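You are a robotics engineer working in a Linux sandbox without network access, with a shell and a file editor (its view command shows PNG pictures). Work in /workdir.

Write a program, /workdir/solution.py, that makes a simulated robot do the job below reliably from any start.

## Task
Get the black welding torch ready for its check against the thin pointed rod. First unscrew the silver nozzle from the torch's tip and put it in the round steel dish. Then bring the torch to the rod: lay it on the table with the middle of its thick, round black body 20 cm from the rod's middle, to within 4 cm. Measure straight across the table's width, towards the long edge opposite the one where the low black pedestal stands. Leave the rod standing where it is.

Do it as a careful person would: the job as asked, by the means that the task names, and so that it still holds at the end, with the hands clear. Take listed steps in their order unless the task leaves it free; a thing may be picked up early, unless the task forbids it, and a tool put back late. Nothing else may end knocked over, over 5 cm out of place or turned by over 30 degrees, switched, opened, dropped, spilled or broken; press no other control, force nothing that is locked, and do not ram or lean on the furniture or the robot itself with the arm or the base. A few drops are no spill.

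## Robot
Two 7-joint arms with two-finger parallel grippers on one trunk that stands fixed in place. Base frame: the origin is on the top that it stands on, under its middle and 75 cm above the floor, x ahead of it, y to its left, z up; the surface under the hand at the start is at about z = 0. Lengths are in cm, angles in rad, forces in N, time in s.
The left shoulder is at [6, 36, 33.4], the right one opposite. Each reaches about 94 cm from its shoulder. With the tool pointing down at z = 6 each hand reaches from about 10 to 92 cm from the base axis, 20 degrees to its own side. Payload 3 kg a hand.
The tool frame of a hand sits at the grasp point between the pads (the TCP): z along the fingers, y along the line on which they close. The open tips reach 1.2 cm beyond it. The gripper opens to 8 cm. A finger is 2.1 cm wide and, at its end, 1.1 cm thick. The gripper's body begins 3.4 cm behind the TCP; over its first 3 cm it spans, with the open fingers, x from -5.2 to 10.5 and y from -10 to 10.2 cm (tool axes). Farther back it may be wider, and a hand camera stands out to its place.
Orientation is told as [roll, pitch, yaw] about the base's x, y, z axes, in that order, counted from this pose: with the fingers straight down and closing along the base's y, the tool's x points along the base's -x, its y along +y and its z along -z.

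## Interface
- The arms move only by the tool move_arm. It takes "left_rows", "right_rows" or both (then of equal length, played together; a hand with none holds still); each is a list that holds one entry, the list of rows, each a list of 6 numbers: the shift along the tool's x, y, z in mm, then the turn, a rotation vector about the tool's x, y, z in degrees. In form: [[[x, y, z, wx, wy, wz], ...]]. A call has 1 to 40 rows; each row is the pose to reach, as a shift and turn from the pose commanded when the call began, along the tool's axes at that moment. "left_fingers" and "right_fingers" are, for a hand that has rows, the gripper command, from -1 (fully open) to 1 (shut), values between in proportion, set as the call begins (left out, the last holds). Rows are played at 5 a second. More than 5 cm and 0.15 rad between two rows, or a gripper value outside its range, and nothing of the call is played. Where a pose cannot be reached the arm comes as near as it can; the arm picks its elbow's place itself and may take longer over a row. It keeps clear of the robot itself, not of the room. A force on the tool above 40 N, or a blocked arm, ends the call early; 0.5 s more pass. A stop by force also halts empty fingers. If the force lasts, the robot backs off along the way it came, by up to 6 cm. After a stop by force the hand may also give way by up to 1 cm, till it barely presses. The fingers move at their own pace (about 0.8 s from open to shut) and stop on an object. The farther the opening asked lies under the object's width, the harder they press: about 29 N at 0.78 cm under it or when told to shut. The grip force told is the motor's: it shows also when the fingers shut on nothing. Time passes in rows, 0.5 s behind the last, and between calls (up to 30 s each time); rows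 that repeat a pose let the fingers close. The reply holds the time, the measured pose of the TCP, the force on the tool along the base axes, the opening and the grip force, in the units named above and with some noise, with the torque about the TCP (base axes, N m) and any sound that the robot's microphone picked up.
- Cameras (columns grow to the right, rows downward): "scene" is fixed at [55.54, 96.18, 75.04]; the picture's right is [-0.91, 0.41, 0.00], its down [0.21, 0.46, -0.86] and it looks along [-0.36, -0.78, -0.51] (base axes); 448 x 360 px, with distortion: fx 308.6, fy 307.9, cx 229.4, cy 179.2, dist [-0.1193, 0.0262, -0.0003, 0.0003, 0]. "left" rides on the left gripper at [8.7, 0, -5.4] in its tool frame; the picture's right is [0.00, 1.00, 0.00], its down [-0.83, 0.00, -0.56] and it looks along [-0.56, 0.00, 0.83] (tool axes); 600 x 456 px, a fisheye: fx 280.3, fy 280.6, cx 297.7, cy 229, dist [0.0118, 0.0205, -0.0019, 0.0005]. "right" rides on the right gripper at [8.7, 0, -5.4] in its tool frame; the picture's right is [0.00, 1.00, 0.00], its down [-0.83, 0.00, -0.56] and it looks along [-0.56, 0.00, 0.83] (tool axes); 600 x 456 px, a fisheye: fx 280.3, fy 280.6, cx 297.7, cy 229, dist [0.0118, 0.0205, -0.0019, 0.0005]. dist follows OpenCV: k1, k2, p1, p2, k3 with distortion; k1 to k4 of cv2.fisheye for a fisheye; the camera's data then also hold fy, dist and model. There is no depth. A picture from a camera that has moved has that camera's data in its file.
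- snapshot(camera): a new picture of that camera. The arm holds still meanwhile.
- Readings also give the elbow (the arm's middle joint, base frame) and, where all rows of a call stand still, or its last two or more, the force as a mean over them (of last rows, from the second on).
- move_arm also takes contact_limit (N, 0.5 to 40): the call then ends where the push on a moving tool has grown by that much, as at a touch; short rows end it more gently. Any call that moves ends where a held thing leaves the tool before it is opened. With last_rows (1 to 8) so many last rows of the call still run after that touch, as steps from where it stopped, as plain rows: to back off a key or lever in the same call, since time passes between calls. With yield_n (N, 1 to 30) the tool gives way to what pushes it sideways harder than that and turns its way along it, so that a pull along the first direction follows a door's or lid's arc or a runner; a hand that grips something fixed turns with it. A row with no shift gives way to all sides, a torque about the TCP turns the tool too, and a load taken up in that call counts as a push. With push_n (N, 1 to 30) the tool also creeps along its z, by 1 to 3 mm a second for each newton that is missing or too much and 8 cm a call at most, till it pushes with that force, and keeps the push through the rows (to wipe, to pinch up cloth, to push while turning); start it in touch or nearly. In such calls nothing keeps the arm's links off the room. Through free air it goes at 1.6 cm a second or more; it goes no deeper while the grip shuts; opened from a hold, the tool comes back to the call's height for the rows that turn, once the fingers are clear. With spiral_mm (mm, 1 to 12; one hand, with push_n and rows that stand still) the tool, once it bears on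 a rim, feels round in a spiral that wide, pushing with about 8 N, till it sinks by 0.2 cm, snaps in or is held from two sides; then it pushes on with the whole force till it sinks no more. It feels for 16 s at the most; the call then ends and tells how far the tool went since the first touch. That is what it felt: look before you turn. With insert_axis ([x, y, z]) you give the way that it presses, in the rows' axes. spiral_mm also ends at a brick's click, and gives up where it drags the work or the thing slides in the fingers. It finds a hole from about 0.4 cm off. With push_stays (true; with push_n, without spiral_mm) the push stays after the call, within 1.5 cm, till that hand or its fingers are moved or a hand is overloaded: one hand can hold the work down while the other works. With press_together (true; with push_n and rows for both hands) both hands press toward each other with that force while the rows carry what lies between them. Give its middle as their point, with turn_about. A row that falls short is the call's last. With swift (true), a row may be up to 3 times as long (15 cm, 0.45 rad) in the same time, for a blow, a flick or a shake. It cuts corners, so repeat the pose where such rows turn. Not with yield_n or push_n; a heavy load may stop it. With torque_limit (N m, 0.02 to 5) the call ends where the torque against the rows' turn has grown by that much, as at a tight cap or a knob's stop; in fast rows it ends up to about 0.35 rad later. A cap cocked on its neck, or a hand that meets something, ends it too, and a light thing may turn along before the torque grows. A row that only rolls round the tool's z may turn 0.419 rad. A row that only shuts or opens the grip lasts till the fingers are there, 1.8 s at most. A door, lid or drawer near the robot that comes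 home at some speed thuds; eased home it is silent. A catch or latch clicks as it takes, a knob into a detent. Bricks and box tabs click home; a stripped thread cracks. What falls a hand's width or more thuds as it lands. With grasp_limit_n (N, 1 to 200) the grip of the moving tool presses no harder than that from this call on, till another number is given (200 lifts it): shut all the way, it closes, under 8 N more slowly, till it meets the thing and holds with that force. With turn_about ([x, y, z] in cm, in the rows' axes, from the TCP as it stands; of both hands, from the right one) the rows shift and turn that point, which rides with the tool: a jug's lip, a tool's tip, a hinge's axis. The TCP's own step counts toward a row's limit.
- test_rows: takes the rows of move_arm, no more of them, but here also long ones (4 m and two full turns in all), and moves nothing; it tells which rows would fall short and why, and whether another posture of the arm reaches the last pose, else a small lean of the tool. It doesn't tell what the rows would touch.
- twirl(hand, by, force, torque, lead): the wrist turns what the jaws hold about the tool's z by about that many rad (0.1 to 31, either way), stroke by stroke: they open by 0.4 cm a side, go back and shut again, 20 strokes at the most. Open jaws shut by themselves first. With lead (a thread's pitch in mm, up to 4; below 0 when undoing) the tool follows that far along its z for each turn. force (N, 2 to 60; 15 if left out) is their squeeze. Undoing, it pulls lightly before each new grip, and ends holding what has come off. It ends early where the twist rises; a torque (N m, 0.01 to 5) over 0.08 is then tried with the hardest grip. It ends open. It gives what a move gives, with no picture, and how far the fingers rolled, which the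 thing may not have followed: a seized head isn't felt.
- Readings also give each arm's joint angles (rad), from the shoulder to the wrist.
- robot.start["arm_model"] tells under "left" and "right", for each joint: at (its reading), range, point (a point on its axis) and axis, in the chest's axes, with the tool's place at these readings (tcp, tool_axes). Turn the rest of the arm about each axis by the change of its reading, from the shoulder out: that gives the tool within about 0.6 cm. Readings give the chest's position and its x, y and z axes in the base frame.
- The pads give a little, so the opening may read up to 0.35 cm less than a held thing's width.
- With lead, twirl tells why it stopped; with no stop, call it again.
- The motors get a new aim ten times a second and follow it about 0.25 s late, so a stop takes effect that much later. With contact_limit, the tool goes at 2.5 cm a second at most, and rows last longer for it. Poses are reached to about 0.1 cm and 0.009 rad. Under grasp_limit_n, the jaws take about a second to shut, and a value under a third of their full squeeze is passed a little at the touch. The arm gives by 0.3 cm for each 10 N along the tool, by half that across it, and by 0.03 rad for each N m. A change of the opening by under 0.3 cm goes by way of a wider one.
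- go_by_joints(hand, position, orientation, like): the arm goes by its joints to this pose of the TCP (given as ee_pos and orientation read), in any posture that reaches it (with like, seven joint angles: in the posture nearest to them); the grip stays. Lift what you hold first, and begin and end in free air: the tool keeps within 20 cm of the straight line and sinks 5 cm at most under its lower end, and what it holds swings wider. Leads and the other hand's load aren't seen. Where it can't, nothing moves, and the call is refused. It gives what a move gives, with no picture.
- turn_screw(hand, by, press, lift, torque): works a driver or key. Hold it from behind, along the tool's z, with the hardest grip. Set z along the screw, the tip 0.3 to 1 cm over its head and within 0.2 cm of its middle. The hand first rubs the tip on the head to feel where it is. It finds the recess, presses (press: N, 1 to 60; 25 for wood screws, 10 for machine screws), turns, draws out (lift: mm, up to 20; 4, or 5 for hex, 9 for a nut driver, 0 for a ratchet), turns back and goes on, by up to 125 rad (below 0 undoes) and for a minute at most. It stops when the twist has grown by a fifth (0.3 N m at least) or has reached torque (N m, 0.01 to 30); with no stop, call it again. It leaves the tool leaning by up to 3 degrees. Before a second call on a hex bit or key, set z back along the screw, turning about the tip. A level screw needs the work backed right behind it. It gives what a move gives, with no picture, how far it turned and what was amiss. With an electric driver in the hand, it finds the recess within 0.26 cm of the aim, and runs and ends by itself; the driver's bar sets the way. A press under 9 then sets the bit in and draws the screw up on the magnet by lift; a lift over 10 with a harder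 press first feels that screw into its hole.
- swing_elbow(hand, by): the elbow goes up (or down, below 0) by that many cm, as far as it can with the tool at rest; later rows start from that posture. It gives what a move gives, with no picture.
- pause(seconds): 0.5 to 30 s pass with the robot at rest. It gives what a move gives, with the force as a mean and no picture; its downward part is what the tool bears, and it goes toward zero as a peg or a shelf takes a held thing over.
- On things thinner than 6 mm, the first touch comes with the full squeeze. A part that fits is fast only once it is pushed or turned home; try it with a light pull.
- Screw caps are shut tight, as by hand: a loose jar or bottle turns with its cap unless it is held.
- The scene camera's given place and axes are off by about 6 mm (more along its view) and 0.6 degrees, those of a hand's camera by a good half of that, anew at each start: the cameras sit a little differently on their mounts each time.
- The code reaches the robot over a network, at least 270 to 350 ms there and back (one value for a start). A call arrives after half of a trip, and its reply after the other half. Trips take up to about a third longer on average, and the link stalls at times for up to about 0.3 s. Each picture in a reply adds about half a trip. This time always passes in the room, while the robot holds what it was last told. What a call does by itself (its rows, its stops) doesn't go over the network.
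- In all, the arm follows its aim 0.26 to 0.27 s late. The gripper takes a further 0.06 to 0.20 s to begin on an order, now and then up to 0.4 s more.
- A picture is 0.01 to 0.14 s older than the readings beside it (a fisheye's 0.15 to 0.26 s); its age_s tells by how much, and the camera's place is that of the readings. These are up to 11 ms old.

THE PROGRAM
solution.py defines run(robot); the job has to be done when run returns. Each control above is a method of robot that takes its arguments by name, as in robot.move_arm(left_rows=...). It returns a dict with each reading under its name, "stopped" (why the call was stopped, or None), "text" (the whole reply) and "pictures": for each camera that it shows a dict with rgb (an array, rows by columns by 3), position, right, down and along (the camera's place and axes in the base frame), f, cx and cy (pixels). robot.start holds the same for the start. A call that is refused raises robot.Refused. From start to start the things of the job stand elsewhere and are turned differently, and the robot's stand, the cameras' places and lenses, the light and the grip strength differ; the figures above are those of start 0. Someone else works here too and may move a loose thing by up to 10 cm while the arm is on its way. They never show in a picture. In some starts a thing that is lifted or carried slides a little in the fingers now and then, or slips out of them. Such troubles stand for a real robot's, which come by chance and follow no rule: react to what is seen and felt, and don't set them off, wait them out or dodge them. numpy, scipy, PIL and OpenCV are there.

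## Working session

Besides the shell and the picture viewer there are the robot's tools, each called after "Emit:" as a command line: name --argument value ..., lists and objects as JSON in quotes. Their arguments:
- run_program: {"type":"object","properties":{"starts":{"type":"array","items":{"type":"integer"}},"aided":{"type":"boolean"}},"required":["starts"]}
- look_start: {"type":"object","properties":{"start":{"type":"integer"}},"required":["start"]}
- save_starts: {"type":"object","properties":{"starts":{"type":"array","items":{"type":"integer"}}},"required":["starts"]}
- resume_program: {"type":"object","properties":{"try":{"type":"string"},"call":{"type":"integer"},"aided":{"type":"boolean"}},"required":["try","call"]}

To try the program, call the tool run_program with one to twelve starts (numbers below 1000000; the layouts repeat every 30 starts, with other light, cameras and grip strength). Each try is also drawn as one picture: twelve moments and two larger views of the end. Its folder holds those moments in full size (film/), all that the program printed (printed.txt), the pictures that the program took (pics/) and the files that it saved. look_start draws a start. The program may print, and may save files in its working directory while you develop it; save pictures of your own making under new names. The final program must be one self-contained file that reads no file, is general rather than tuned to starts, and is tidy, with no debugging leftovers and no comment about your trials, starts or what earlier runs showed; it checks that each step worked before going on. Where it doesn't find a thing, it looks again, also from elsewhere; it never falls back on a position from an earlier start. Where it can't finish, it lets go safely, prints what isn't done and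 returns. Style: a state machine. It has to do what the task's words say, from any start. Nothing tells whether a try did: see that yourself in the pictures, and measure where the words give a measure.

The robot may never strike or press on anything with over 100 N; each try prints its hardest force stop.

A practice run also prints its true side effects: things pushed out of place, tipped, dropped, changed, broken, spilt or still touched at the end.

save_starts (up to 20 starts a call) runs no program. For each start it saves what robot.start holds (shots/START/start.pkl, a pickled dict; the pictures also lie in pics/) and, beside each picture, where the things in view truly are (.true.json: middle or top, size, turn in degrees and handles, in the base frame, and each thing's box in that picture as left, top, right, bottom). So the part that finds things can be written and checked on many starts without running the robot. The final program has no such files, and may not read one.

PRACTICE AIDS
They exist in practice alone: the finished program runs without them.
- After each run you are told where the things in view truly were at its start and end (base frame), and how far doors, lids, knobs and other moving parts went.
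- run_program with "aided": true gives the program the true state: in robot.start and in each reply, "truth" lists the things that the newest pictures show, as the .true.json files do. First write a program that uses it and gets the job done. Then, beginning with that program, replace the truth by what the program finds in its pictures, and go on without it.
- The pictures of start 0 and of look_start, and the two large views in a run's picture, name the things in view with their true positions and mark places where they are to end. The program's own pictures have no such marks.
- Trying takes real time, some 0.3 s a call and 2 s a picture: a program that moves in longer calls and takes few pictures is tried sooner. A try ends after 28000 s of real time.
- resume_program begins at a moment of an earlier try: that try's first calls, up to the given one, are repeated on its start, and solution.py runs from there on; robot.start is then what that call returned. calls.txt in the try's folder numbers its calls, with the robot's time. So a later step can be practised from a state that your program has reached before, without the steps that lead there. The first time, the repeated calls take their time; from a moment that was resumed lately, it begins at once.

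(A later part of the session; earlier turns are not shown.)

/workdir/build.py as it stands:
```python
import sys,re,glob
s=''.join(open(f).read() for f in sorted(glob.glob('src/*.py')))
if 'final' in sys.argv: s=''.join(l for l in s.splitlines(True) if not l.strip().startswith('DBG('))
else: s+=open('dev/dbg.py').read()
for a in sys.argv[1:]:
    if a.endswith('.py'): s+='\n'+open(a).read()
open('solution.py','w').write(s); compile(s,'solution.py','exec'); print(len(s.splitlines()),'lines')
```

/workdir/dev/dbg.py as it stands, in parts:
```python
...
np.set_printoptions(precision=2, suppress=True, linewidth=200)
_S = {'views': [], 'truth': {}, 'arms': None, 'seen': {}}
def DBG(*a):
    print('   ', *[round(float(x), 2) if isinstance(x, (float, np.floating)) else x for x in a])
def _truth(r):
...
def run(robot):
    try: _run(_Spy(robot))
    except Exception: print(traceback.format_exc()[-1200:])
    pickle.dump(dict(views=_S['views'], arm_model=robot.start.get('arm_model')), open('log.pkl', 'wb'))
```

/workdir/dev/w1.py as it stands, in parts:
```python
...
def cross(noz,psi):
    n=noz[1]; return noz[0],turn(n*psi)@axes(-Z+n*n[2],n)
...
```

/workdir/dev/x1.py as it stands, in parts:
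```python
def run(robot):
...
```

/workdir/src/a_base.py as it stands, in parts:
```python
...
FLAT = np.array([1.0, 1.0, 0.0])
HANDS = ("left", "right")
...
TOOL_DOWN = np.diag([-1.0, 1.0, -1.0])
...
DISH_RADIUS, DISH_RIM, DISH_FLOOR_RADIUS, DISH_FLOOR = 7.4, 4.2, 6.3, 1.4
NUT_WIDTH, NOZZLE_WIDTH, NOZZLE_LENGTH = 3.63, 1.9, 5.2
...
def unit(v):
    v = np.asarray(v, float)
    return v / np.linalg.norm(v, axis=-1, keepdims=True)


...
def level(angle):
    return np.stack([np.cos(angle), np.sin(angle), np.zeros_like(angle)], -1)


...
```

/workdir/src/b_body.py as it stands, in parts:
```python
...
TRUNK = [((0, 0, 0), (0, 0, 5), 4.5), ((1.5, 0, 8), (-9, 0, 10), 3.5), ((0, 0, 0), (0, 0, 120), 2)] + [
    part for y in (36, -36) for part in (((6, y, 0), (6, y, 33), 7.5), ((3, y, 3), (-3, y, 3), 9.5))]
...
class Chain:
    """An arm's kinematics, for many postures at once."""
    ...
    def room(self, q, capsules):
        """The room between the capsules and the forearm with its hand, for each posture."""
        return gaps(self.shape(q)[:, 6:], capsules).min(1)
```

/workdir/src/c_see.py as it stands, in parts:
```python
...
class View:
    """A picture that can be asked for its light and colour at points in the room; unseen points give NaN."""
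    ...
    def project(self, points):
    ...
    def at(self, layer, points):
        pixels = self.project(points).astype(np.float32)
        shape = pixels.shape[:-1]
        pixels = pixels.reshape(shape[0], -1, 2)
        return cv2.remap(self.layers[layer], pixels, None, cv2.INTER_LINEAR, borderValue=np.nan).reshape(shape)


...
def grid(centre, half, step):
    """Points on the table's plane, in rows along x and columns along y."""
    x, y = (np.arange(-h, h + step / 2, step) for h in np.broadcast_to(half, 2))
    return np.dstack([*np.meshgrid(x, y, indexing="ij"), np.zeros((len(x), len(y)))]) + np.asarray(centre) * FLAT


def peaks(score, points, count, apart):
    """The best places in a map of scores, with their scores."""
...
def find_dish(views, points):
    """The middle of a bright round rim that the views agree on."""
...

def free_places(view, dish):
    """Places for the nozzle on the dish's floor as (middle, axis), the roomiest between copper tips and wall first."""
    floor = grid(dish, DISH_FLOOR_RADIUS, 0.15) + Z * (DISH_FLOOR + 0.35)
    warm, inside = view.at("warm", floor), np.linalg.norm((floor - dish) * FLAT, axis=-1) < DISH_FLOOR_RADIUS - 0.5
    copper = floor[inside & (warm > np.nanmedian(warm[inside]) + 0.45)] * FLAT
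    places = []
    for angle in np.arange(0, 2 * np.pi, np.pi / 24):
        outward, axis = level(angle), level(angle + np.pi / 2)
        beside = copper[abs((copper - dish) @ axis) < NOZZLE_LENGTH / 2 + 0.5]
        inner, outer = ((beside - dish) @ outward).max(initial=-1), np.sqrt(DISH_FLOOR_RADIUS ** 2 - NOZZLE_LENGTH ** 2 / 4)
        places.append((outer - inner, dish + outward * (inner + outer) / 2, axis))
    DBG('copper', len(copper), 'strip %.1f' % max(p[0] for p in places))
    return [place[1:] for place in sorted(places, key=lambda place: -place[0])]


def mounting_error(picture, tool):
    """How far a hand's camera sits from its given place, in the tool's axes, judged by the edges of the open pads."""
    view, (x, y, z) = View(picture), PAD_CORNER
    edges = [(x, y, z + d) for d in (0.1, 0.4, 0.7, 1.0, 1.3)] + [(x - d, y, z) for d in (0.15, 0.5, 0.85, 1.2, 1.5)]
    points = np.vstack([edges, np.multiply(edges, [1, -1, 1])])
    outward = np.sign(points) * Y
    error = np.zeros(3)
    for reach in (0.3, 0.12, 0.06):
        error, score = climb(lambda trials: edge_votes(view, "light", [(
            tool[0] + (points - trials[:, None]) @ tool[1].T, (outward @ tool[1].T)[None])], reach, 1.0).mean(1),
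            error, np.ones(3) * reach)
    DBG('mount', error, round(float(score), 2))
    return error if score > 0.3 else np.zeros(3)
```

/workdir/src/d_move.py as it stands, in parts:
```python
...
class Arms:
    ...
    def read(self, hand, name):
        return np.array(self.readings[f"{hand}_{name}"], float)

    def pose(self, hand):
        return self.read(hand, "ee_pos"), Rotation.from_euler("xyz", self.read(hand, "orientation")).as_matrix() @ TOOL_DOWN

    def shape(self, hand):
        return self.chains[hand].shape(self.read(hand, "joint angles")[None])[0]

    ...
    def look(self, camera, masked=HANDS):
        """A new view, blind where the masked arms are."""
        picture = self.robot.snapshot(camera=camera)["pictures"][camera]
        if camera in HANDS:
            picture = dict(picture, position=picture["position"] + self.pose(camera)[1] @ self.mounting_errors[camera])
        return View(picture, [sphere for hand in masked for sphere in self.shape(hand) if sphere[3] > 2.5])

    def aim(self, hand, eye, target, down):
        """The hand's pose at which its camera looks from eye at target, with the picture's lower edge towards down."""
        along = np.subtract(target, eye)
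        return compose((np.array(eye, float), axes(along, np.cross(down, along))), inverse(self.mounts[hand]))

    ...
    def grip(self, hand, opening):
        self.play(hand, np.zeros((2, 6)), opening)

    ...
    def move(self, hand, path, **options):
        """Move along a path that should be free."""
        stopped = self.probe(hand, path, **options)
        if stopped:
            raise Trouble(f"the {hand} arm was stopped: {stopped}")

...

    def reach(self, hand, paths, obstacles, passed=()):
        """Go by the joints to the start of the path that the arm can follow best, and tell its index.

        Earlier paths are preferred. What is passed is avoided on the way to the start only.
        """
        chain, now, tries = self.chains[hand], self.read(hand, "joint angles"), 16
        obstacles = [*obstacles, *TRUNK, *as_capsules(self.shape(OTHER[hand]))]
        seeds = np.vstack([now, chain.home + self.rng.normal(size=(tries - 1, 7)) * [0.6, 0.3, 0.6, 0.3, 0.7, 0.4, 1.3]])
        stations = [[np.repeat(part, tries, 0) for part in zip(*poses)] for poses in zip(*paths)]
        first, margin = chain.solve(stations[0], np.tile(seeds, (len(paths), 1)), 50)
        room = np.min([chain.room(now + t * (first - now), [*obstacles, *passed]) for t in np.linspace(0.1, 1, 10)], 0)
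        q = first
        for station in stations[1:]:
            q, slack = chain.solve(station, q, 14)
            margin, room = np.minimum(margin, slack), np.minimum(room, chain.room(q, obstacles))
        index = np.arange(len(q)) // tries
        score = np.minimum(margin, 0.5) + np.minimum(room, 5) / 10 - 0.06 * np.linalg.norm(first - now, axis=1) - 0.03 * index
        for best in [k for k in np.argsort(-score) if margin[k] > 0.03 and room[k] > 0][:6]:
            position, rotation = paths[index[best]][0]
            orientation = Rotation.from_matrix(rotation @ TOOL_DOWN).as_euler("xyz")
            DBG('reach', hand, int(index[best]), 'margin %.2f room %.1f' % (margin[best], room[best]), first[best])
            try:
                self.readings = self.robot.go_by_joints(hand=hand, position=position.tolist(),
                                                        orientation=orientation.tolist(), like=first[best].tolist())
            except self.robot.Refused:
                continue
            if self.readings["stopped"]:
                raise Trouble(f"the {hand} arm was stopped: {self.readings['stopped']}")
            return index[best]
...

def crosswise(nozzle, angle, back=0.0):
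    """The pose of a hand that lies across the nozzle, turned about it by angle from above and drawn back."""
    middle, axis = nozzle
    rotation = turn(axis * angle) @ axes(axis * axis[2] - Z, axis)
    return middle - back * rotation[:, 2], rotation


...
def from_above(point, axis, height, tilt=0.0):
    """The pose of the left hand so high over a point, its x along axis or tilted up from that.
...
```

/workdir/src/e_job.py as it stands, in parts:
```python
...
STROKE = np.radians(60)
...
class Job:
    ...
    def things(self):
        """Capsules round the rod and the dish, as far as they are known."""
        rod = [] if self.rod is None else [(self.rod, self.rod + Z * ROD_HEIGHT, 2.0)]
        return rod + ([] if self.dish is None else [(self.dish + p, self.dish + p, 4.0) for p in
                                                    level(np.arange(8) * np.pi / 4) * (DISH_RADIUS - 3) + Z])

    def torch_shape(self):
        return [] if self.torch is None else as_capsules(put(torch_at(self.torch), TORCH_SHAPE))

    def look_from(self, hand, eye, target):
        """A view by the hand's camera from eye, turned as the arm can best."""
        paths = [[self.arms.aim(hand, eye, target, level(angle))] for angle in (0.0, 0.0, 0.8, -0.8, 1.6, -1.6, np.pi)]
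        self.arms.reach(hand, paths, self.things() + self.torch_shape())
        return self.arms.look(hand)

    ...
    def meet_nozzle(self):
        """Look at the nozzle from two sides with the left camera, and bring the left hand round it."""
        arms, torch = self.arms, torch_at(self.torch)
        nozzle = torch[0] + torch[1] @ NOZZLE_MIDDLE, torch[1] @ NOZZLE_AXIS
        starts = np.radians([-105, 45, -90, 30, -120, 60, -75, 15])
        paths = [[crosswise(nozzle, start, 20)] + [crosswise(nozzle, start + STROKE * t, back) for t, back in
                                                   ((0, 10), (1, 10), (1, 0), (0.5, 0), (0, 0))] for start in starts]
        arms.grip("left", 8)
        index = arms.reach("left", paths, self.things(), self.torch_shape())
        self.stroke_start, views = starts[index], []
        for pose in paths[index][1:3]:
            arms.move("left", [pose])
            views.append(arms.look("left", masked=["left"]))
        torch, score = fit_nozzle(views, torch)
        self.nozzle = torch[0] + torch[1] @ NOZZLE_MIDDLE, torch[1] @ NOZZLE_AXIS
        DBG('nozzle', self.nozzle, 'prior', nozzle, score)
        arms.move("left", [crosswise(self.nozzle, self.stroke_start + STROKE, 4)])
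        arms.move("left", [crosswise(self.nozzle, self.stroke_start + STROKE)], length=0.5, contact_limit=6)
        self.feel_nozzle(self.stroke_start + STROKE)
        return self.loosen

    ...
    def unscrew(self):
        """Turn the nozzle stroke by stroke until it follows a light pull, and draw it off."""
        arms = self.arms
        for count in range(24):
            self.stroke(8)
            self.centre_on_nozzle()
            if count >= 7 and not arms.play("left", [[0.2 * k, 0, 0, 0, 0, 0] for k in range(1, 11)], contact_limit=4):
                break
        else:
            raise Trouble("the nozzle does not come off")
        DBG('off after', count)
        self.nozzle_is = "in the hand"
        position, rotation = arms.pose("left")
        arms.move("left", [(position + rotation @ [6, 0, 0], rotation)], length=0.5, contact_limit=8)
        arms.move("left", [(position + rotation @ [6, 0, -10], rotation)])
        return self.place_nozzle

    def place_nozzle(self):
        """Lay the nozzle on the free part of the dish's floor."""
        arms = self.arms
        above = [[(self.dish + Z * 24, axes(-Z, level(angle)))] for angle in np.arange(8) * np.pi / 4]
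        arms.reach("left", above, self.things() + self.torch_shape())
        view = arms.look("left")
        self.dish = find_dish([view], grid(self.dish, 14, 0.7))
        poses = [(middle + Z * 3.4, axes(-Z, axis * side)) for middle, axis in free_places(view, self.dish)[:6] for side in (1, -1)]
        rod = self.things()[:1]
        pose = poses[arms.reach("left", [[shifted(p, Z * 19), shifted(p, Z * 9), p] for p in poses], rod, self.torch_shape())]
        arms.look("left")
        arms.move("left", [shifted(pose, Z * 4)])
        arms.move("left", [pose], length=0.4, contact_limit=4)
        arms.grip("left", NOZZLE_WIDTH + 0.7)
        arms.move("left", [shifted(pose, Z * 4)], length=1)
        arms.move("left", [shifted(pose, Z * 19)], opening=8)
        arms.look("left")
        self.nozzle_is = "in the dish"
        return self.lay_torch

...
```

```bash
cd /workdir; python3 - <<'E'
s=open('src/d_move.py').read()
s=s.replace('def reach(self, hand, paths, obstacles, passed=()):','def reach(self, hand, paths, obstacles, passed=(), costs=None):')
s=s.replace('''Earlier paths are preferred. What is passed is avoided on the way to the start only.''','''What is passed is avoided on the way to the start only; costs count against the paths.''')
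s=s.replace('''        score = np.minimum(margin, 0.5) + np.minimum(room, 5) / 10 - 0.06 * np.linalg.norm(first - now, axis=1) - 0.03 * index
''','''        score = np.minimum(margin, 0.5) + np.minimum(room, 5) / 10 - 0.06 * np.linalg.norm(first - now, axis=1)
        score -= 0 if costs is None else np.take(costs, index)
''')
s=s.replace("DBG('reach', hand, int(index[best]), 'margin %.2f room %.1f' % (margin[best], room[best]), first[best])","DBG('reach', hand, int(index[best]), 'margin %.2f room %.1f' % (margin[best], room[best]), now, first[best])")
open('src/d_move.py','w').write(s)

s=open('src/c_see.py').read()
a=s.index('def free_places'); b=s.index('def mounting_error')
s=s[:a]+'''def free_places(view, dish):
    """The two roomiest places for the nozzle between the copper tips and the dish's wall, as (middle, axis, room)."""
    floor = grid(dish, DISH_FLOOR_RADIUS, 0.15) + Z * (DISH_FLOOR + 0.35)
    warm, inside = view.at("warm", floor), np.linalg.norm((floor - dish) * FLAT, axis=-1) < DISH_FLOOR_RADIUS - 0.5
    copper = floor[inside & (warm > np.nanmedian(warm[inside]) + 0.45)] - dish
    outward = level(np.arange(0, 2 * np.pi, np.pi / 36))
    beside = abs(copper @ np.cross(Z, outward).T) < NOZZLE_LENGTH / 2 + 0.5
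    inner = np.where(beside, copper @ outward.T, -1).max(0, initial=-1)
    outer = np.sqrt(DISH_FLOOR_RADIUS ** 2 - NOZZLE_LENGTH ** 2 / 4)
    DBG('copper', len(copper), 'strip', (outer - inner).max())
    return [(dish + way * (outer - room / 2), np.cross(Z, way), room) for way, room in peaks(outer - inner, outward, 2, 1.5)]


'''+s[b:]
open('src/c_see.py','w').write(s)

s=open('src/e_job.py').read()
s=s.replace('''        paths = [[self.arms.aim(hand, eye, target, level(angle))] for angle in (0.0, 0.0, 0.8, -0.8, 1.6, -1.6, np.pi)]
        self.arms.reach(hand, paths, self.things() + self.torch_shape())''','''        angles = np.linspace(-2.4, 2.4, 7)
        paths = [[self.arms.aim(hand, eye, target, level(angle))] for angle in angles]
        self.arms.reach(hand, paths, self.things() + self.torch_shape(), costs=0.2 * abs(angles))''')
s=s.replace('''        paths = [[crosswise(nozzle, start, 20)] + [crosswise(nozzle, start + STROKE * t, back) for t, back in
                                                   ((0, 10), (1, 10), (1, 0), (0.5, 0), (0, 0))] for start in starts]''','''        paths = [[crosswise(nozzle, start + STROKE * turned, back, out) for turned, back, out in
                  ((0, 20, 0), (0, 10, 0), (1, 10, 0), (1, 0, 0), (0, 0, 0), (0.5, 0, 8), (0.2, 12, 6))] for start in starts]''')
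s=s.replace('''        position, rotation = arms.pose("left")
        arms.move("left", [(position + rotation @ [6, 0, 0], rotation)], length=0.5, contact_limit=8)
        arms.move("left", [(position + rotation @ [6, 0, -10], rotation)])
''','''        arms.move("left", [crosswise(self.nozzle, self.stroke_start + STROKE / 2, out=8)], length=0.5, contact_limit=8)
        arms.move("left", [crosswise(self.nozzle, self.stroke_start + STROKE / 5, back=12, out=6)])
''')
a=s.index('        above = [[(self.dish + Z * 24'); b=s.index('        self.nozzle_is = "in the dish"')
s=s[:a]+'''        arms.reach("left", [[from_above(self.dish, axis, 24)] for axis in level(np.arange(8) * np.pi / 4)],
                   self.things() + self.torch_shape())
        view = arms.look("left")
        self.dish = find_dish([view], grid(self.dish, 14, 0.7))
        choices = [(middle + Z * (3.4 + 0.9 * tilt), axis * side, tilt, room) for middle, axis, room in free_places(view, self.dish)
                   for side in (1, -1) for tilt in (0, 0.3, 0.55)]
        paths = [[from_above(point, axis, height, tilt) for height in (19, 12, 8, 4, 2, 0)] for point, axis, tilt, _ in choices]
        path = paths[arms.reach("left", paths, self.things()[:1] + self.torch_shape(),
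                                costs=[0.3 * tilt - 0.3 * room for _, _, tilt, room in choices])]
        arms.look("left")
        arms.move("left", path[1:4])
        arms.move("left", path[4:], length=0.4, contact_limit=4)
        arms.grip("left", NOZZLE_WIDTH + 0.7)
        arms.move("left", path[4:2:-1], length=1)
        arms.move("left", path[2::-1], opening=8)
        arms.look("left")
'''+s[b:]
open('src/e_job.py','w').write(s)
s=open('src/d_move.py').read()
s=s.replace('''def crosswise(nozzle, angle, back=0.0):
    """The pose of a hand that lies across the nozzle, turned about it by angle from above and drawn back."""''','''def crosswise(nozzle, angle, back=0.0, out=0.0):
    """The pose of a hand across the nozzle, turned about it by angle from above, drawn back and moved out along it."""''').replace("return middle - back * rotation[:, 2], rotation","return middle + out * axis - back * rotation[:, 2], rotation")
open('src/d_move.py','w').write(s)
s=open('dev/dbg.py').read()
s=s.replace('''    print('   ', *[round(float(x), 2) if isinstance(x, (float, np.floating)) else x for x in a])''','''    print('   ', *[round(float(x), 2) if isinstance(x, (float, np.floating)) else x for x in a])''')
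s=s.replace("_S = {'views'","""_LOG = open('log.txt', 'w')
_print = print
def print(*a, **k): _print(*a, file=_LOG, flush=True, **k)
_S = {'views'""")
s=s.replace("except Exception: print(traceback.format_exc()[-1200:])","except Exception as e:\n        print(traceback.format_exc()[-1200:]); _print('EXC', repr(e))\n    _LOG.close(); _print(''.join(l[:130] for l in open('log.txt') if any(w in l for w in ('TROUBLE', 'check ', 'REFUSED', 'SOUND', 'not done', 'Not done')))[-700:])")
open('dev/dbg.py','w').write(s)
E
python3 build.py
```

```text
935 lines
```

Emit:
run_program --starts '[0,3,4]' --aided true

```text
start 0: the program ran to its end; ended at 248 s after 114 calls; force stops 1, the hardest at 40 N; side effects: torch is still touched; picture: runs/051_start0/film.png
truly, at the start (base frame, cm): welding torch middle [48.3, -3.2, 3.9], turned 26.0 degrees; gas nozzle middle [34.1, 4.6, 1.1], turned 26.0 degrees; steel parts dish middle [20.8, 23.2, 2.1], turned 100.0 degrees; welding table top top [7.1, 7.1, 0.0], turned -45.0 degrees
truly, at the end (base frame, cm): welding torch middle [5.5, -10.4, 27.2], turned -6.0 degrees; gas nozzle middle [20.9, 26.9, 2.4], turned -121.0 degrees; steel parts dish middle [20.8, 23.2, 2.1], turned 100.0 degrees; welding table top top [7.1, 7.1, 0.0], turned -45.0 degrees; thin pointed rod middle [15.5, -5.9, 6.9], turned -33.0 degrees
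EXC Trouble('the right arm was stopped: stopped in row 40 (right hand): the force on the tool passed its limit at 40 N (the readings are from after the stop); the commanded pose is now the measured one')
  TROUBLE the right arm was stopped: stopped in row 40 (right hand): the force on the tool passed its limit at 40 N (the readings

start 3: the program ran to its end; ended at 289 s after 136 calls; force stops 0; side effects: none; picture: runs/051_start3/film.png
truly, at the start (base frame, cm): welding torch middle [51.9, -26.4, 3.9], turned -19.0 degrees; gas nozzle middle [47.4, -10.9, 1.1], turned -19.0 degrees; steel parts dish middle [57.5, 9.4, 2.1], turned -112.0 degrees; welding table top top [30.0, 10.0, 0.0], turned -90.0 degrees; contact tip middle [59.9, 8.4, 1.7], turned -7.0 degrees; contact tip middle [58.3, 9.1, 1.7], turned -12.0 degrees; contact tip middle [56.8, 9.7, 1.7], turned -17.0 degrees; contact tip middle [55.2, 10.3, 1.7], turned -22.0 degrees; thin pointed rod middle [30.4, -13.8, 6.9], turned -78.0 degrees
truly, at the end (base frame, cm): welding torch middle [17.7, -9.0, 3.8], turned -78.0 degrees; gas nozzle middle [53.8, 7.9, 2.4], turned 51.0 degrees; steel parts dish middle [57.3, 9.0, 2.1], turned -112.0 degrees; welding table top top [30.0, 10.0, 0.0], turned -90.0 degrees; thin pointed rod middle [30.4, -13.8, 6.9], turned -78.0 degrees; contact tip middle [55.1, 10.2, 1.7], turned -22.0 degrees; contact tip middle [56.8, 9.6, 1.7], turned -17.0 degrees; contact tip middle [58.3, 8.9, 1.7], turned -12.0 degrees; contact tip middle [59.7, 8.0, 1.7], turned -7.0 degrees
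== check call 133 t 286.9
    check [ 10.08 -13.87   4.9    0.93   1.76   1.36] 0.76 [ 29.8 -13.6   0. ] [ 0.28 -0.27  4.9 ]

start 4: the program ran to its end; ended at 284 s after 130 calls; force stops 0; side effects: none; picture: runs/051_start4/film.png
truly, at the start (base frame, cm): welding torch middle [51.9, -26.4, 3.9], turned -19.0 degrees; gas nozzle middle [47.4, -10.9, 1.1], turned -19.0 degrees; steel parts dish middle [28.6, 25.9, 2.1], turned -159.0 degrees; welding table top top [30.0, 10.0, 0.0], turned -90.0 degrees; thin pointed rod middle [31.5, -5.4, 6.9], turned -78.0 degrees
truly, at the end (base frame, cm): welding torch middle [18.0, -2.0, 3.8], turned -79.0 degrees; gas nozzle middle [31.3, 28.3, 2.4], turned -156.0 degrees; steel parts dish middle [28.7, 25.9, 2.1], turned -160.0 degrees; welding table top top [30.0, 10.0, 0.0], turned -90.0 degrees; thin pointed rod middle [31.5, -5.4, 6.9], turned -78.0 degrees; contact tip middle [29.6, 23.4, 1.7], turned -55.0 degrees; contact tip middle [29.0, 25.0, 1.7], turned -60.0 degrees; contact tip middle [28.4, 26.6, 1.7], turned -65.0 degrees; contact tip middle [27.8, 28.2, 1.7], turned -70.0 degrees
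== check call 127 t 282.6
    check [10.18 -6.58  4.9   0.91  1.76  1.43] 0.72 [31.4 -5.4  0. ] [-1.22 -1.18  4.9 ]
```

```bash
cd /workdir; for s in 0 3 4; do echo "#### $s"; sed -n '/== place_nozzle/,$p' runs/051_start$s/log.txt | grep -v 'File\|\^\|^    [a-z_]*[(.]\|return\|raise' | cut -c1-190; done
```

```text
#### 0
== place_nozzle call 96 t 201.8
    reach left 5 margin 0.56 room 7.0 [0.11 0.56 0.28 1.67 1.55 1.41 1.65] [ 0.18 -0.05  0.53  2.47  0.02  1.33  1.49]
      TRUE gas nozzle [30.5 13.7 19.4] -46.0 88
    dish [20.83 23.3   0.  ] 0.91 0.32
    copper 87 strip 5.88
    reach left 2 margin 0.14 room 5.6 [ 0.23 -0.04  0.48  2.47  0.02  1.33  1.5 ] [-0.13  0.37  0.69  2.24 -0.15  1.56  0.22]
      TRUE gas nozzle [34.7 18.1 15.9] -132.0 37
      TRUE gas nozzle [20.9 26.9  2.4] -121.0 90
== lay_torch call 106 t 220.2
    reach left 3 margin 0.62 room 14.7 [-0.1   0.37  0.66  2.23 -0.15  1.56  0.21] [ 0.03 -0.56  0.3   2.42  0.34  1.46  0.18]
    reach left 3 margin 1.16 room 17.5 [-0.01 -0.56  0.33  2.42  0.36  1.47  0.17] [-0.11  0.25  0.29  1.47  0.11  1.97  0.18]
    rod 0.85 0.33
    carry [ -0.35 -18.72   4.9    2.79   1.76   1.4 ] via [  8.58 -17.7   24.     2.29   1.22   1.4 ] room 0.1 margin 0.06 82
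    test every row is in reach
    lifted [  0.    0.1 -12.4] [ 0.   -0.06 -0.  ] 3.6
    stop 114 move_arm stopped in row 40 (right hand): the force on the tool passed its limit at 40 N (the readin
  TROUBLE the right arm was stopped: stopped in row 40 (right hand): the force on the tool passed its limit at 40 N (the readings are from after the stop); the commanded pose is now the meas
Traceback (most recent call last):
<run_path>.Trouble: the right arm was stopped: stopped in row 40 (right hand): the force on the tool passed its limit at 40 N (the readings are from after the stop); the commanded pose is no

#### 3
== place_nozzle call 103 t 218.8
    reach left 5 margin 0.79 room 10.2 [0.19 0.65 0.24 1.53 1.52 1.45 1.72] [ 0.36  0.2   0.13  2.06 -0.03  0.88  1.29]
      TRUE gas nozzle [55.4  6.9 24. ] -26.0 83
    dish [57.31  9.26  0.  ] 0.74 0.41
    copper 304 strip 4.6
    reach left 3 margin 0.93 room 8.9 [ 0.39  0.2   0.09  2.06 -0.02  0.88  1.28] [ 0.33  0.23  0.21  2.07 -0.06  0.85  0.15]
      TRUE gas nozzle [52.8  7.2 22.4] -95.0 83
      TRUE gas nozzle [53.8  7.9  2.4] 51.0 90
== lay_torch call 113 t 237.2
    reach left 3 margin 0.61 room 14.8 [ 0.32  0.23  0.23  2.07 -0.07  0.84  0.15] [ 0.24 -0.54  0.12  2.43  0.26  1.43  0.27]
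    reach left 3 margin 1.15 room 17.4 [ 0.25 -0.55  0.11  2.43  0.26  1.43  0.27] [ 0.16  0.24 -0.02  1.48  0.16  1.97  0.14]
    rod 0.62 0.3
    carry [ 10.2  -13.6    4.9    0.96   1.76   1.29] via [ 20.43 -18.44  24.     1.27   1.56   1.29] room 2.5 margin 0.33 143
    test every row is in reach
    lifted [  0.7  -0.1 -11.7] [-0.   -0.04 -0.03] 3.61
    carried [ -1.    0.6 -12.2] [-0.03 -0.75  0.01] 3.61
    stop 124 move_arm stopped in row 11 (right hand): the force on the tool changed by as much as was asked; the
    touched [ 0.02 -0.01 -0.21] [ -0.3  -0.2 -12.9]
== check call 133 t 286.9
      TRUE welding torch [17.7 -9.   3.8] -78.0 92
    rod 0.94 0.27
    check [ 10.08 -13.87   4.9    0.93   1.76   1.36] 0.76 [ 29.8 -13.6   0. ] [ 0.28 -0.27  4.9 ]
#### 4
== place_nozzle call 98 t 207.1
    reach left 6 margin 0.48 room 5.1 [0.07 0.93 0.43 1.26 1.4  1.6  1.73] [-0.88 -0.86  1.27  2.56  0.69  1.44  1.35]
      TRUE gas nozzle [36.4 21.4 22. ] -2.0 98
    dish [28.73 25.9   0.  ] 0.96 0.27
    copper 153 strip 4.98
    reach left 2 margin 0.29 room 9.0 [-0.86 -0.82  1.26  2.56  0.66  1.41  1.38] [ 0.14  0.14  0.46  2.3  -0.24  1.39 -0.46]
      TRUE gas nozzle [39.1 18.4 18.8] -147.0 53
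      TRUE gas nozzle [31.3 28.3  2.4] -156.0 90
== lay_torch call 108 t 231.2
    reach left 3 margin 0.62 room 16.4 [ 0.13  0.14  0.47  2.3  -0.24  1.4  -0.45] [-0.03 -0.57  0.34  2.42  0.36  1.47  0.16]
    reach left 3 margin 1.16 room 17.5 [-0.   -0.57  0.33  2.42  0.35  1.46  0.17] [-0.02  0.24  0.19  1.47  0.12  1.97  0.17]
    rod 0.73 0.26
    carry [11.   -5.8   4.9   0.96  1.76  1.48] via [ 21.04 -15.26  24.     1.27   1.56   1.48] room 2.5 margin 0.34 186
    test every row is in reach
    lifted [  0.   -0.1 -12.5] [ 0.   -0.05 -0.02] 3.64
    carried [ -1.    0.2 -12. ] [ 0.03 -0.81 -0.  ] 3.6
    stop 119 move_arm stopped in row 12 (right hand): the force on the tool changed by as much as was asked; the
    touched [-0.04  0.01 -0.27] [-0.6  0.2 -9.4]
== check call 127 t 282.6
      TRUE welding torch [18.  -2.   3.8] -79.0 92
    rod 0.7 0.36
    check [10.18 -6.58  4.9   0.91  1.76  1.43] 0.72 [31.4 -5.4  0. ] [-1.22 -1.18  4.9 ]
```

View /workdir/runs/051_start0/film.png

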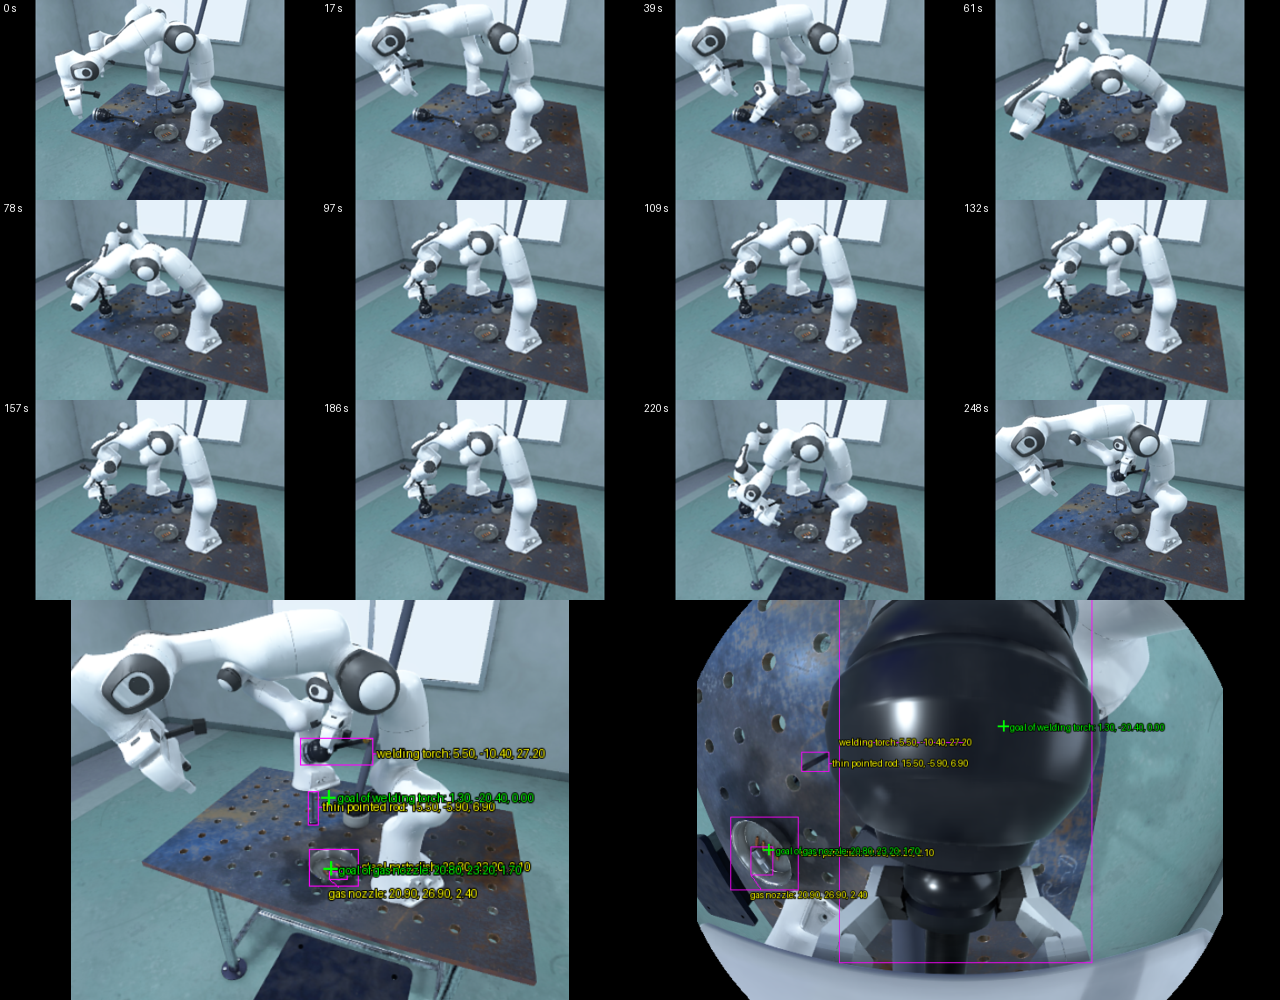

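```bash
cd /workdir; cat > dev/lg.py <<'E'
import time,glob,pickle,sys
def DBG(*a): print(*[round(float(x), 2) if isinstance(x, (float, np.floating)) else x for x in a],end='; ')
for f in sorted(glob.glob('src/*.py')): exec(open(f).read())
np.set_printoptions(precision=2,suppress=True,linewidth=200)
def load(run): return pickle.load(open(f'runs/{run}/log.pkl','rb'))
def toolv(v,h): r=v['readings']; return np.array(r[h+'_ee_pos']),Rotation.from_euler('xyz',r[h+'_orientation']).as_matrix()@TOOL_DOWN
def view(L,v,masked=HANDS):
    p=v['picture']; c=v['camera']
    if c in HANDS: p=dict(p,position=p['position']+toolv(v,c)[1]@v['errors'][c])
    sp=[s for h in masked for s in Chain(L['arm_model'][h],np.array([0,0,33.4])).shape(np.array([v['readings'][h+'_joint angles']]))[0] if s[3]>2.5]
    return View(p,sp)
def crop(V,P,r,size=300,im=None):
    u,v=V.project(np.array(P,float)); M=np.array([[size/2/r,0,size/2-u*size/2/r],[0,size/2/r,size/2-v*size/2/r]])
    return cv2.warpAffine(V.picture['rgb'] if im is None else im,M,(size,size),flags=cv2.INTER_CUBIC)
def save(ims,cols,name='v/a.png',gamma=1):
    h=max(i.shape[0] for i in ims); w=max(i.shape[1] for i in ims); M=np.zeros(((len(ims)+cols-1)//cols*h,cols*w,3),np.uint8)
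    for k,i in enumerate(ims):
        if i.ndim==2: i=np.dstack([i]*3)
        M[k//cols*h:k//cols*h+i.shape[0],k%cols*w:k%cols*w+i.shape[1]]=np.clip(i,0,255)
    cv2.imwrite(name,(255*(M[...,::-1]/255.)**gamma).astype(np.uint8))
def dots(V,P,im=None,c=(255,0,0)):
    im=V.picture['rgb'].copy() if im is None else im
    for u in V.project(np.array(P,float)).reshape(-1,2):
        if u[0]>-1e3: cv2.circle(im,(int(round(u[0])),int(round(u[1]))),0,c,-1)
    return im
def outline(V,caps):
    P=[]
    for a,b,r in caps:
        for t in np.linspace(0,1,25):
            c=np.array(a)+(np.array(b)-np.array(a))*t; ax=np.array(b,float)-a; s=unit(np.cross(c-V.eye,ax if np.linalg.norm(ax)>0 else Z)); u=np.cross(s,unit(c-V.eye))
            P+=[c+r*(s*np.cos(x)+u*np.sin(x)) for x in (np.linspace(0,2*np.pi,40) if t in(0,1) else (0,np.pi))]
    return np.array(P)
E
cat > dev/x2.py <<'E'
exec(open('dev/lg.py').read())
ims=[]
for run in('051_start0','051_start3'):
    L=load(run); vs=L['views']
    for v in [vs[0],vs[1],vs[-3] if run[-1]=='3' else vs[4]]:
        V=view(L,v); im=dots(V,outline(V,TRUNK)); ims.append(crop(V,[3,-12,8],130 if v['camera']!='scene' else 80,400,im))
for run in('051_start0','051_start3','051_start4'):
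    L=load(run)
    for v in [v for v in L['views'] if v['state']=='place_nozzle']:
        V=view(L,v); d=[t for t in v['truth'] if 'dish' in t['name']][0]['centre']; ims.append(crop(V,d,110,400))
save(ims[:6],3,gamma=0.7); save([cv2.resize(i,(300,300)) for i in ims[6:]],3,'v/b.png')
E
python3 dev/x2.py
```

```text
(no output)
```

View /workdir/v/a.png

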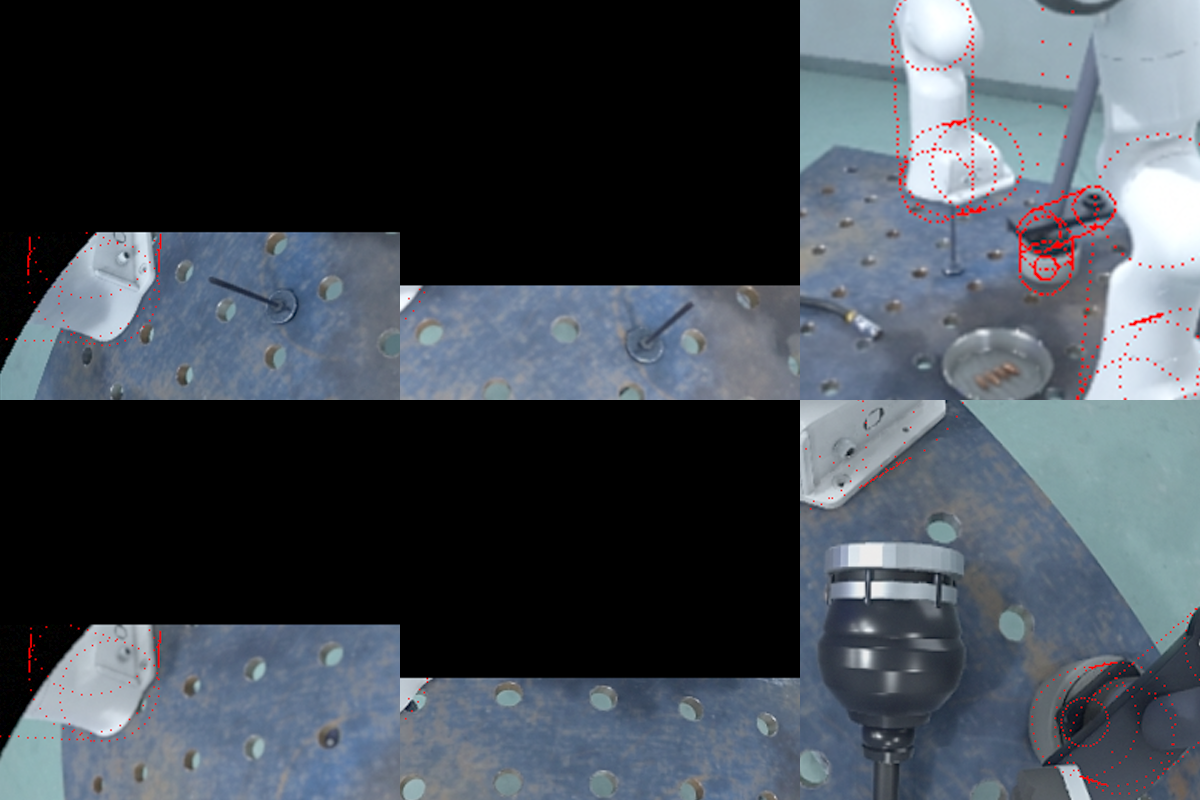

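View /workdir/v/b.png

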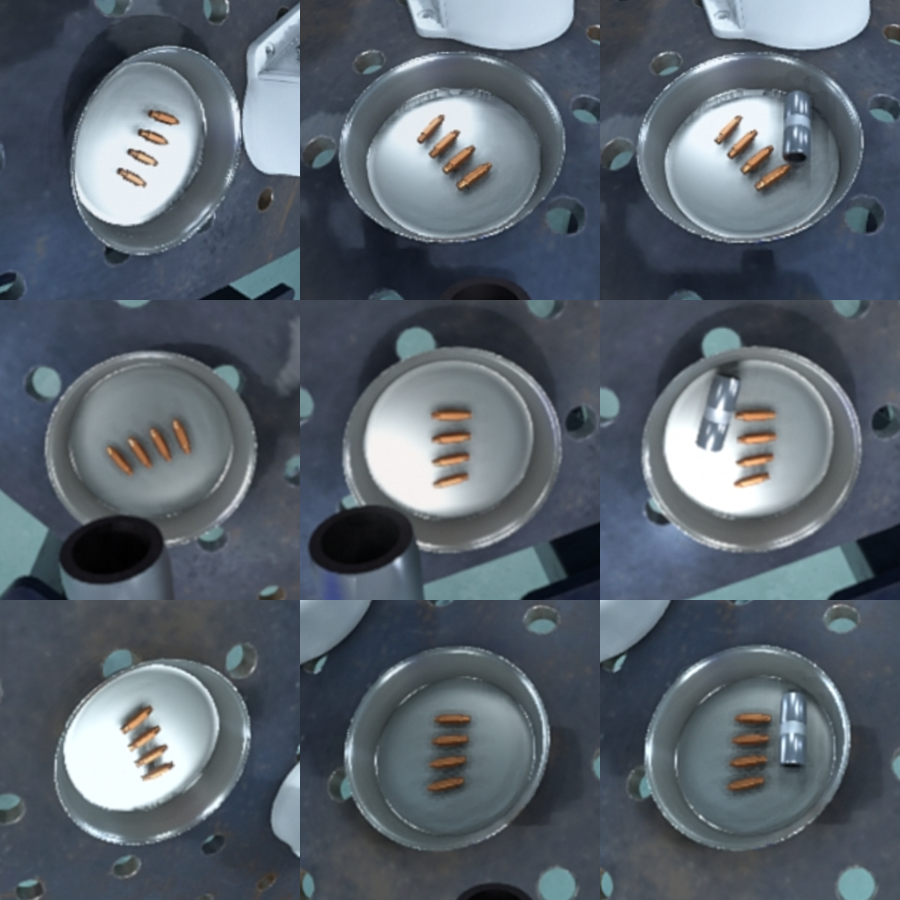

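```bash
cd /workdir; sed -n '/== meet_nozzle/,/== place_nozzle/p' runs/051_start3/log.txt | cut -c1-150 | awk 'NR<16 || NR>30'; cat > dev/x2.py <<'E'
exec(open('dev/lg.py').read())
ims=[]
for run in('051_start0','051_start3','051_start4'):
    L=load(run); v=[v for v in L['views'] if v['state']=='place_nozzle'][0]; V=view(L,v); im=V.picture['rgb'].copy(); im[np.isnan(V.layers['light'])]//=2; ims.append(cv2.resize(im,None,fx=.66,fy=.66))
    N=[t for t in v['truth'] if 'nozzle' in t['name']][0]; p,R=toolv(v,'left'); print(run,(N['centre']-p)@R,v['readings']['left_gripper_width'])
for run in('051_start3','051_start4'):
    L=load(run)
    for v in [v for v in L['views'] if v['state']=='check' and v['camera']!='left']:
        V=view(L,v); im=dots(V,outline(V,TRUNK)); ims.append(cv2.resize(im,(396,301)))
save(ims[:6],3,gamma=0.8)
E
python3 dev/x2.py
```

```text
== meet_nozzle call 25 t 58.6
    reach left 0 margin 0.27 room 5.0 [ 0.3   0.24 -0.18  1.47  0.18  1.98  0.11] [0.18 1.   0.1  1.16 1.47 1.88 1.7 ]
      TRUE welding torch [ 55.4 -17.9  14.8] -13.0 42
      TRUE gas nozzle [ 57.2 -18.3  31.1] -13.0 42
    nozzle (array([ 57.17, -18.5 ,  30.83]), array([ 0.66, -0.18,  0.73])) prior (array([ 56.65, -18.7 ,  31.31]), array([ 0.61, -0.22,  0.76])) 0.76
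      pull 0.7 [ 0.01 -0.    0.04] 1.89
== loosen call 36 t 77.6
      pull 3.5 [ 0.03 -0.01  0.19] 1.89
    stop 40 move_arm stopped in row 2 (left hand): the torque grew by the amount asked; the commanded pose is n
      pull -0.8 [ 0.01 -0.03  0.14] 1.9
== unscrew call 48 t 100.1
      pull -0.3 [-0.01  0.03  0.13] 1.87
      pull -4.2 [-0.01  0.05  0.04] 1.86
      pull 0.1 [-0.    0.14  0.22] 1.92
      pull 3.3 [-0.05  0.08 -0.23] 1.89
    stop 86 move_arm stopped in row 4 (left hand): the force on the tool changed by as much as was asked; the c
      pull 0.2 [-0.01  0.01  0.04] 1.86
      pull 1.7 [-0.06 -0.05 -0.33] 1.88
    stop 91 move_arm stopped in row 4 (left hand): the force on the tool changed by as much as was asked; the c
      pull -0.7 [-0.02 -0.04  0.17] 1.89
      pull -2.6 [-0.05  0.02  0.01] 1.88
    stop 96 move_arm stopped in row 10 (left hand): the force on the tool changed by as much as was asked; the 
      pull 0.5 [-0.01  0.   -0.02] 1.93
      pull 0.6 [ 0.01 -0.03 -0.03] 1.88
    off after 11
== place_nozzle call 103 t 218.8
051_start0 [0.77 0.04 0.24] 1.87
051_start3 [ 3.22 -0.28 -0.04] 1.88
051_start4 [ 0.63 -0.03  0.2 ] 1.88
```

View /workdir/v/a.png

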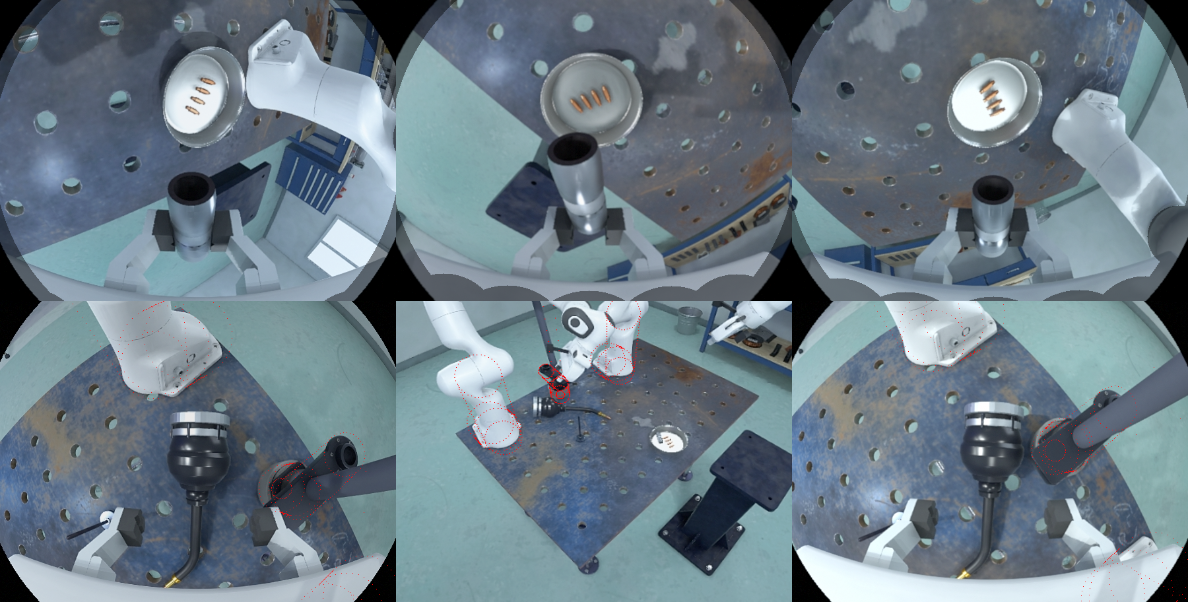

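```bash
cd /workdir; cat > dev/x2.py <<'E'
exec(open('dev/lg.py').read())
SS={s:pickle.load(open(f'shots/{s}/start.pkl','rb')) for s in range(30)}
pics=[(abs(S['pictures']['scene']['position'][1])/np.linalg.norm(S['pictures']['scene']['position'][:2]),s,S['pictures']['scene']) for s,S in SS.items()]
pics.sort(key=lambda p:-p[0]); print([(round(a,2),s) for a,s,_ in pics[:8]])
ims=[]
def ortho(V,P,res,x0,z1):
    uv=V.project(P).astype(np.float32); im=cv2.remap(V.picture['rgb'],uv,None,cv2.INTER_CUBIC); return im
res=0.14
xs,zs=np.meshgrid(np.arange(-28,14,res),np.arange(66,-4,-res))
for _,s,p in pics[:8]:
    V=View(p); im=ortho(V,np.dstack([xs,0*xs,zs]),res,0,0)
    for x in range(-25,14,5):
        for z in range(0,66,5): cv2.circle(im,(int((x+28)/res),int((66-z)/res)),2 if x==0 or z==0 else 1,(255,0,0),-1)
    ims.append(im)
save(ims,4,gamma=0.7)
E
python3 dev/x2.py
```

```text
[(np.float64(0.99), 27), (np.float64(0.98), 20), (np.float64(0.95), 11), (np.float64(0.93), 9), (np.float64(0.87), 0), (np.float64(0.59), 22), (np.float64(0.57), 3), (np.float64(0.52), 4)]
```

View /workdir/v/a.png

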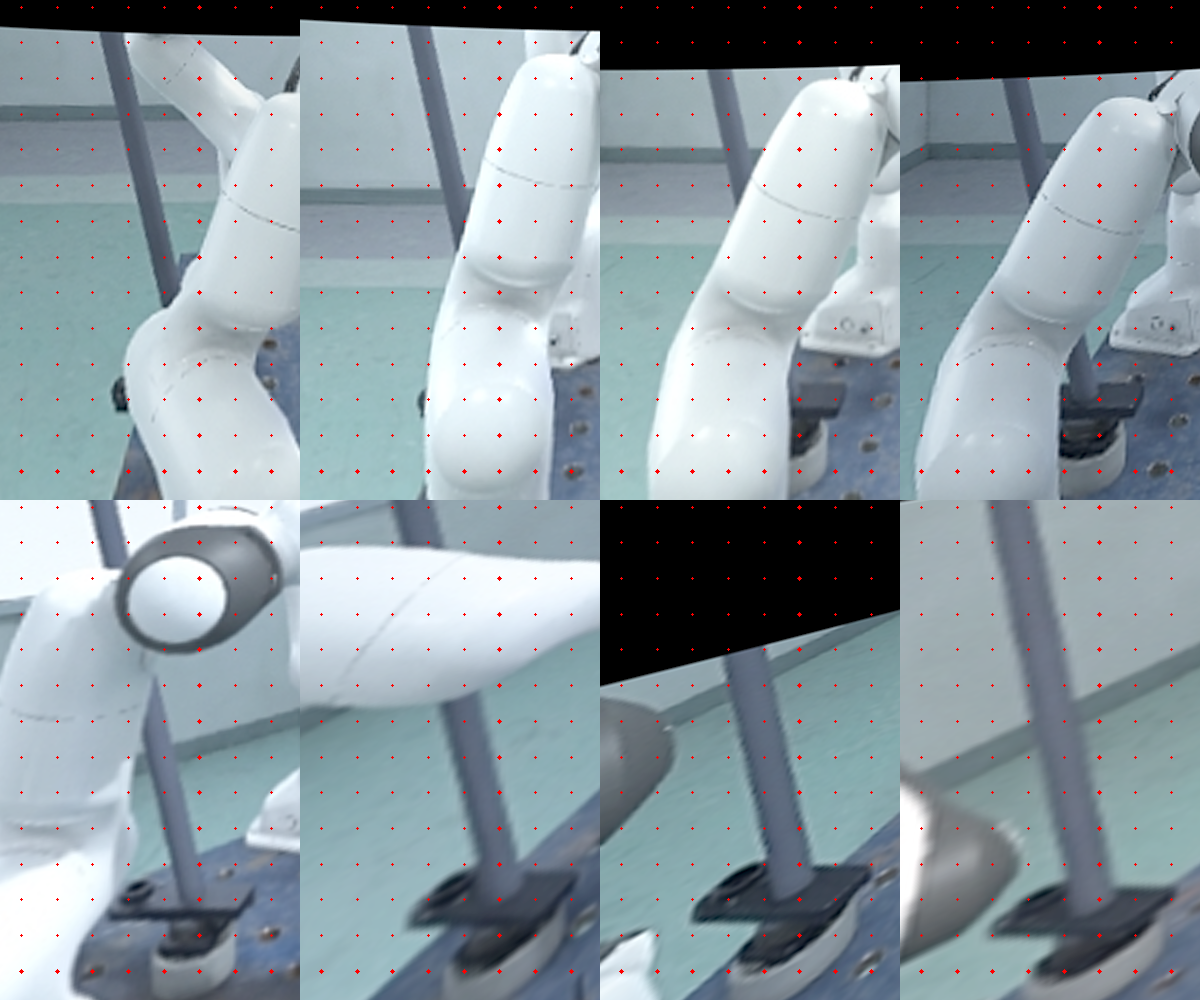

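```bash
cd /workdir; cat > dev/x2.py <<'E'
exec(open('dev/lg.py').read())
ims=[]; res=0.1
for z,(x0,y0) in ((10,(-20,-20)),(2,(-20,-52))):
  for run in('051_start3','051_start4'):
    L=load(run); v=[v for v in L['views'] if v['state']=='check' and v['camera']=='right'][0]; V=view(L,v); print(V.eye)
    xs,ys=np.meshgrid(np.arange(x0,x0+40,res),np.arange(y0+40,y0,-res))
    im=cv2.remap(V.picture['rgb'],V.project(np.dstack([xs,ys,0*xs+z])).astype(np.float32),None,cv2.INTER_CUBIC)
    for x in range(-20,21,5):
        for y in range(-60,21,5): cv2.circle(im,(int((x-x0)/res),int((y0+40-y)/res)),3 if x==0 or y in(0,-35) else 1,(255,0,0),-1)
    ims.append(im)
save(ims,2,gamma=0.6)
E
python3 dev/x2.py
```

```text
[ 12.44 -10.95  33.33]
[13.27 -2.65 32.85]
[ 12.44 -10.95  33.33]
[13.27 -2.65 32.85]
```

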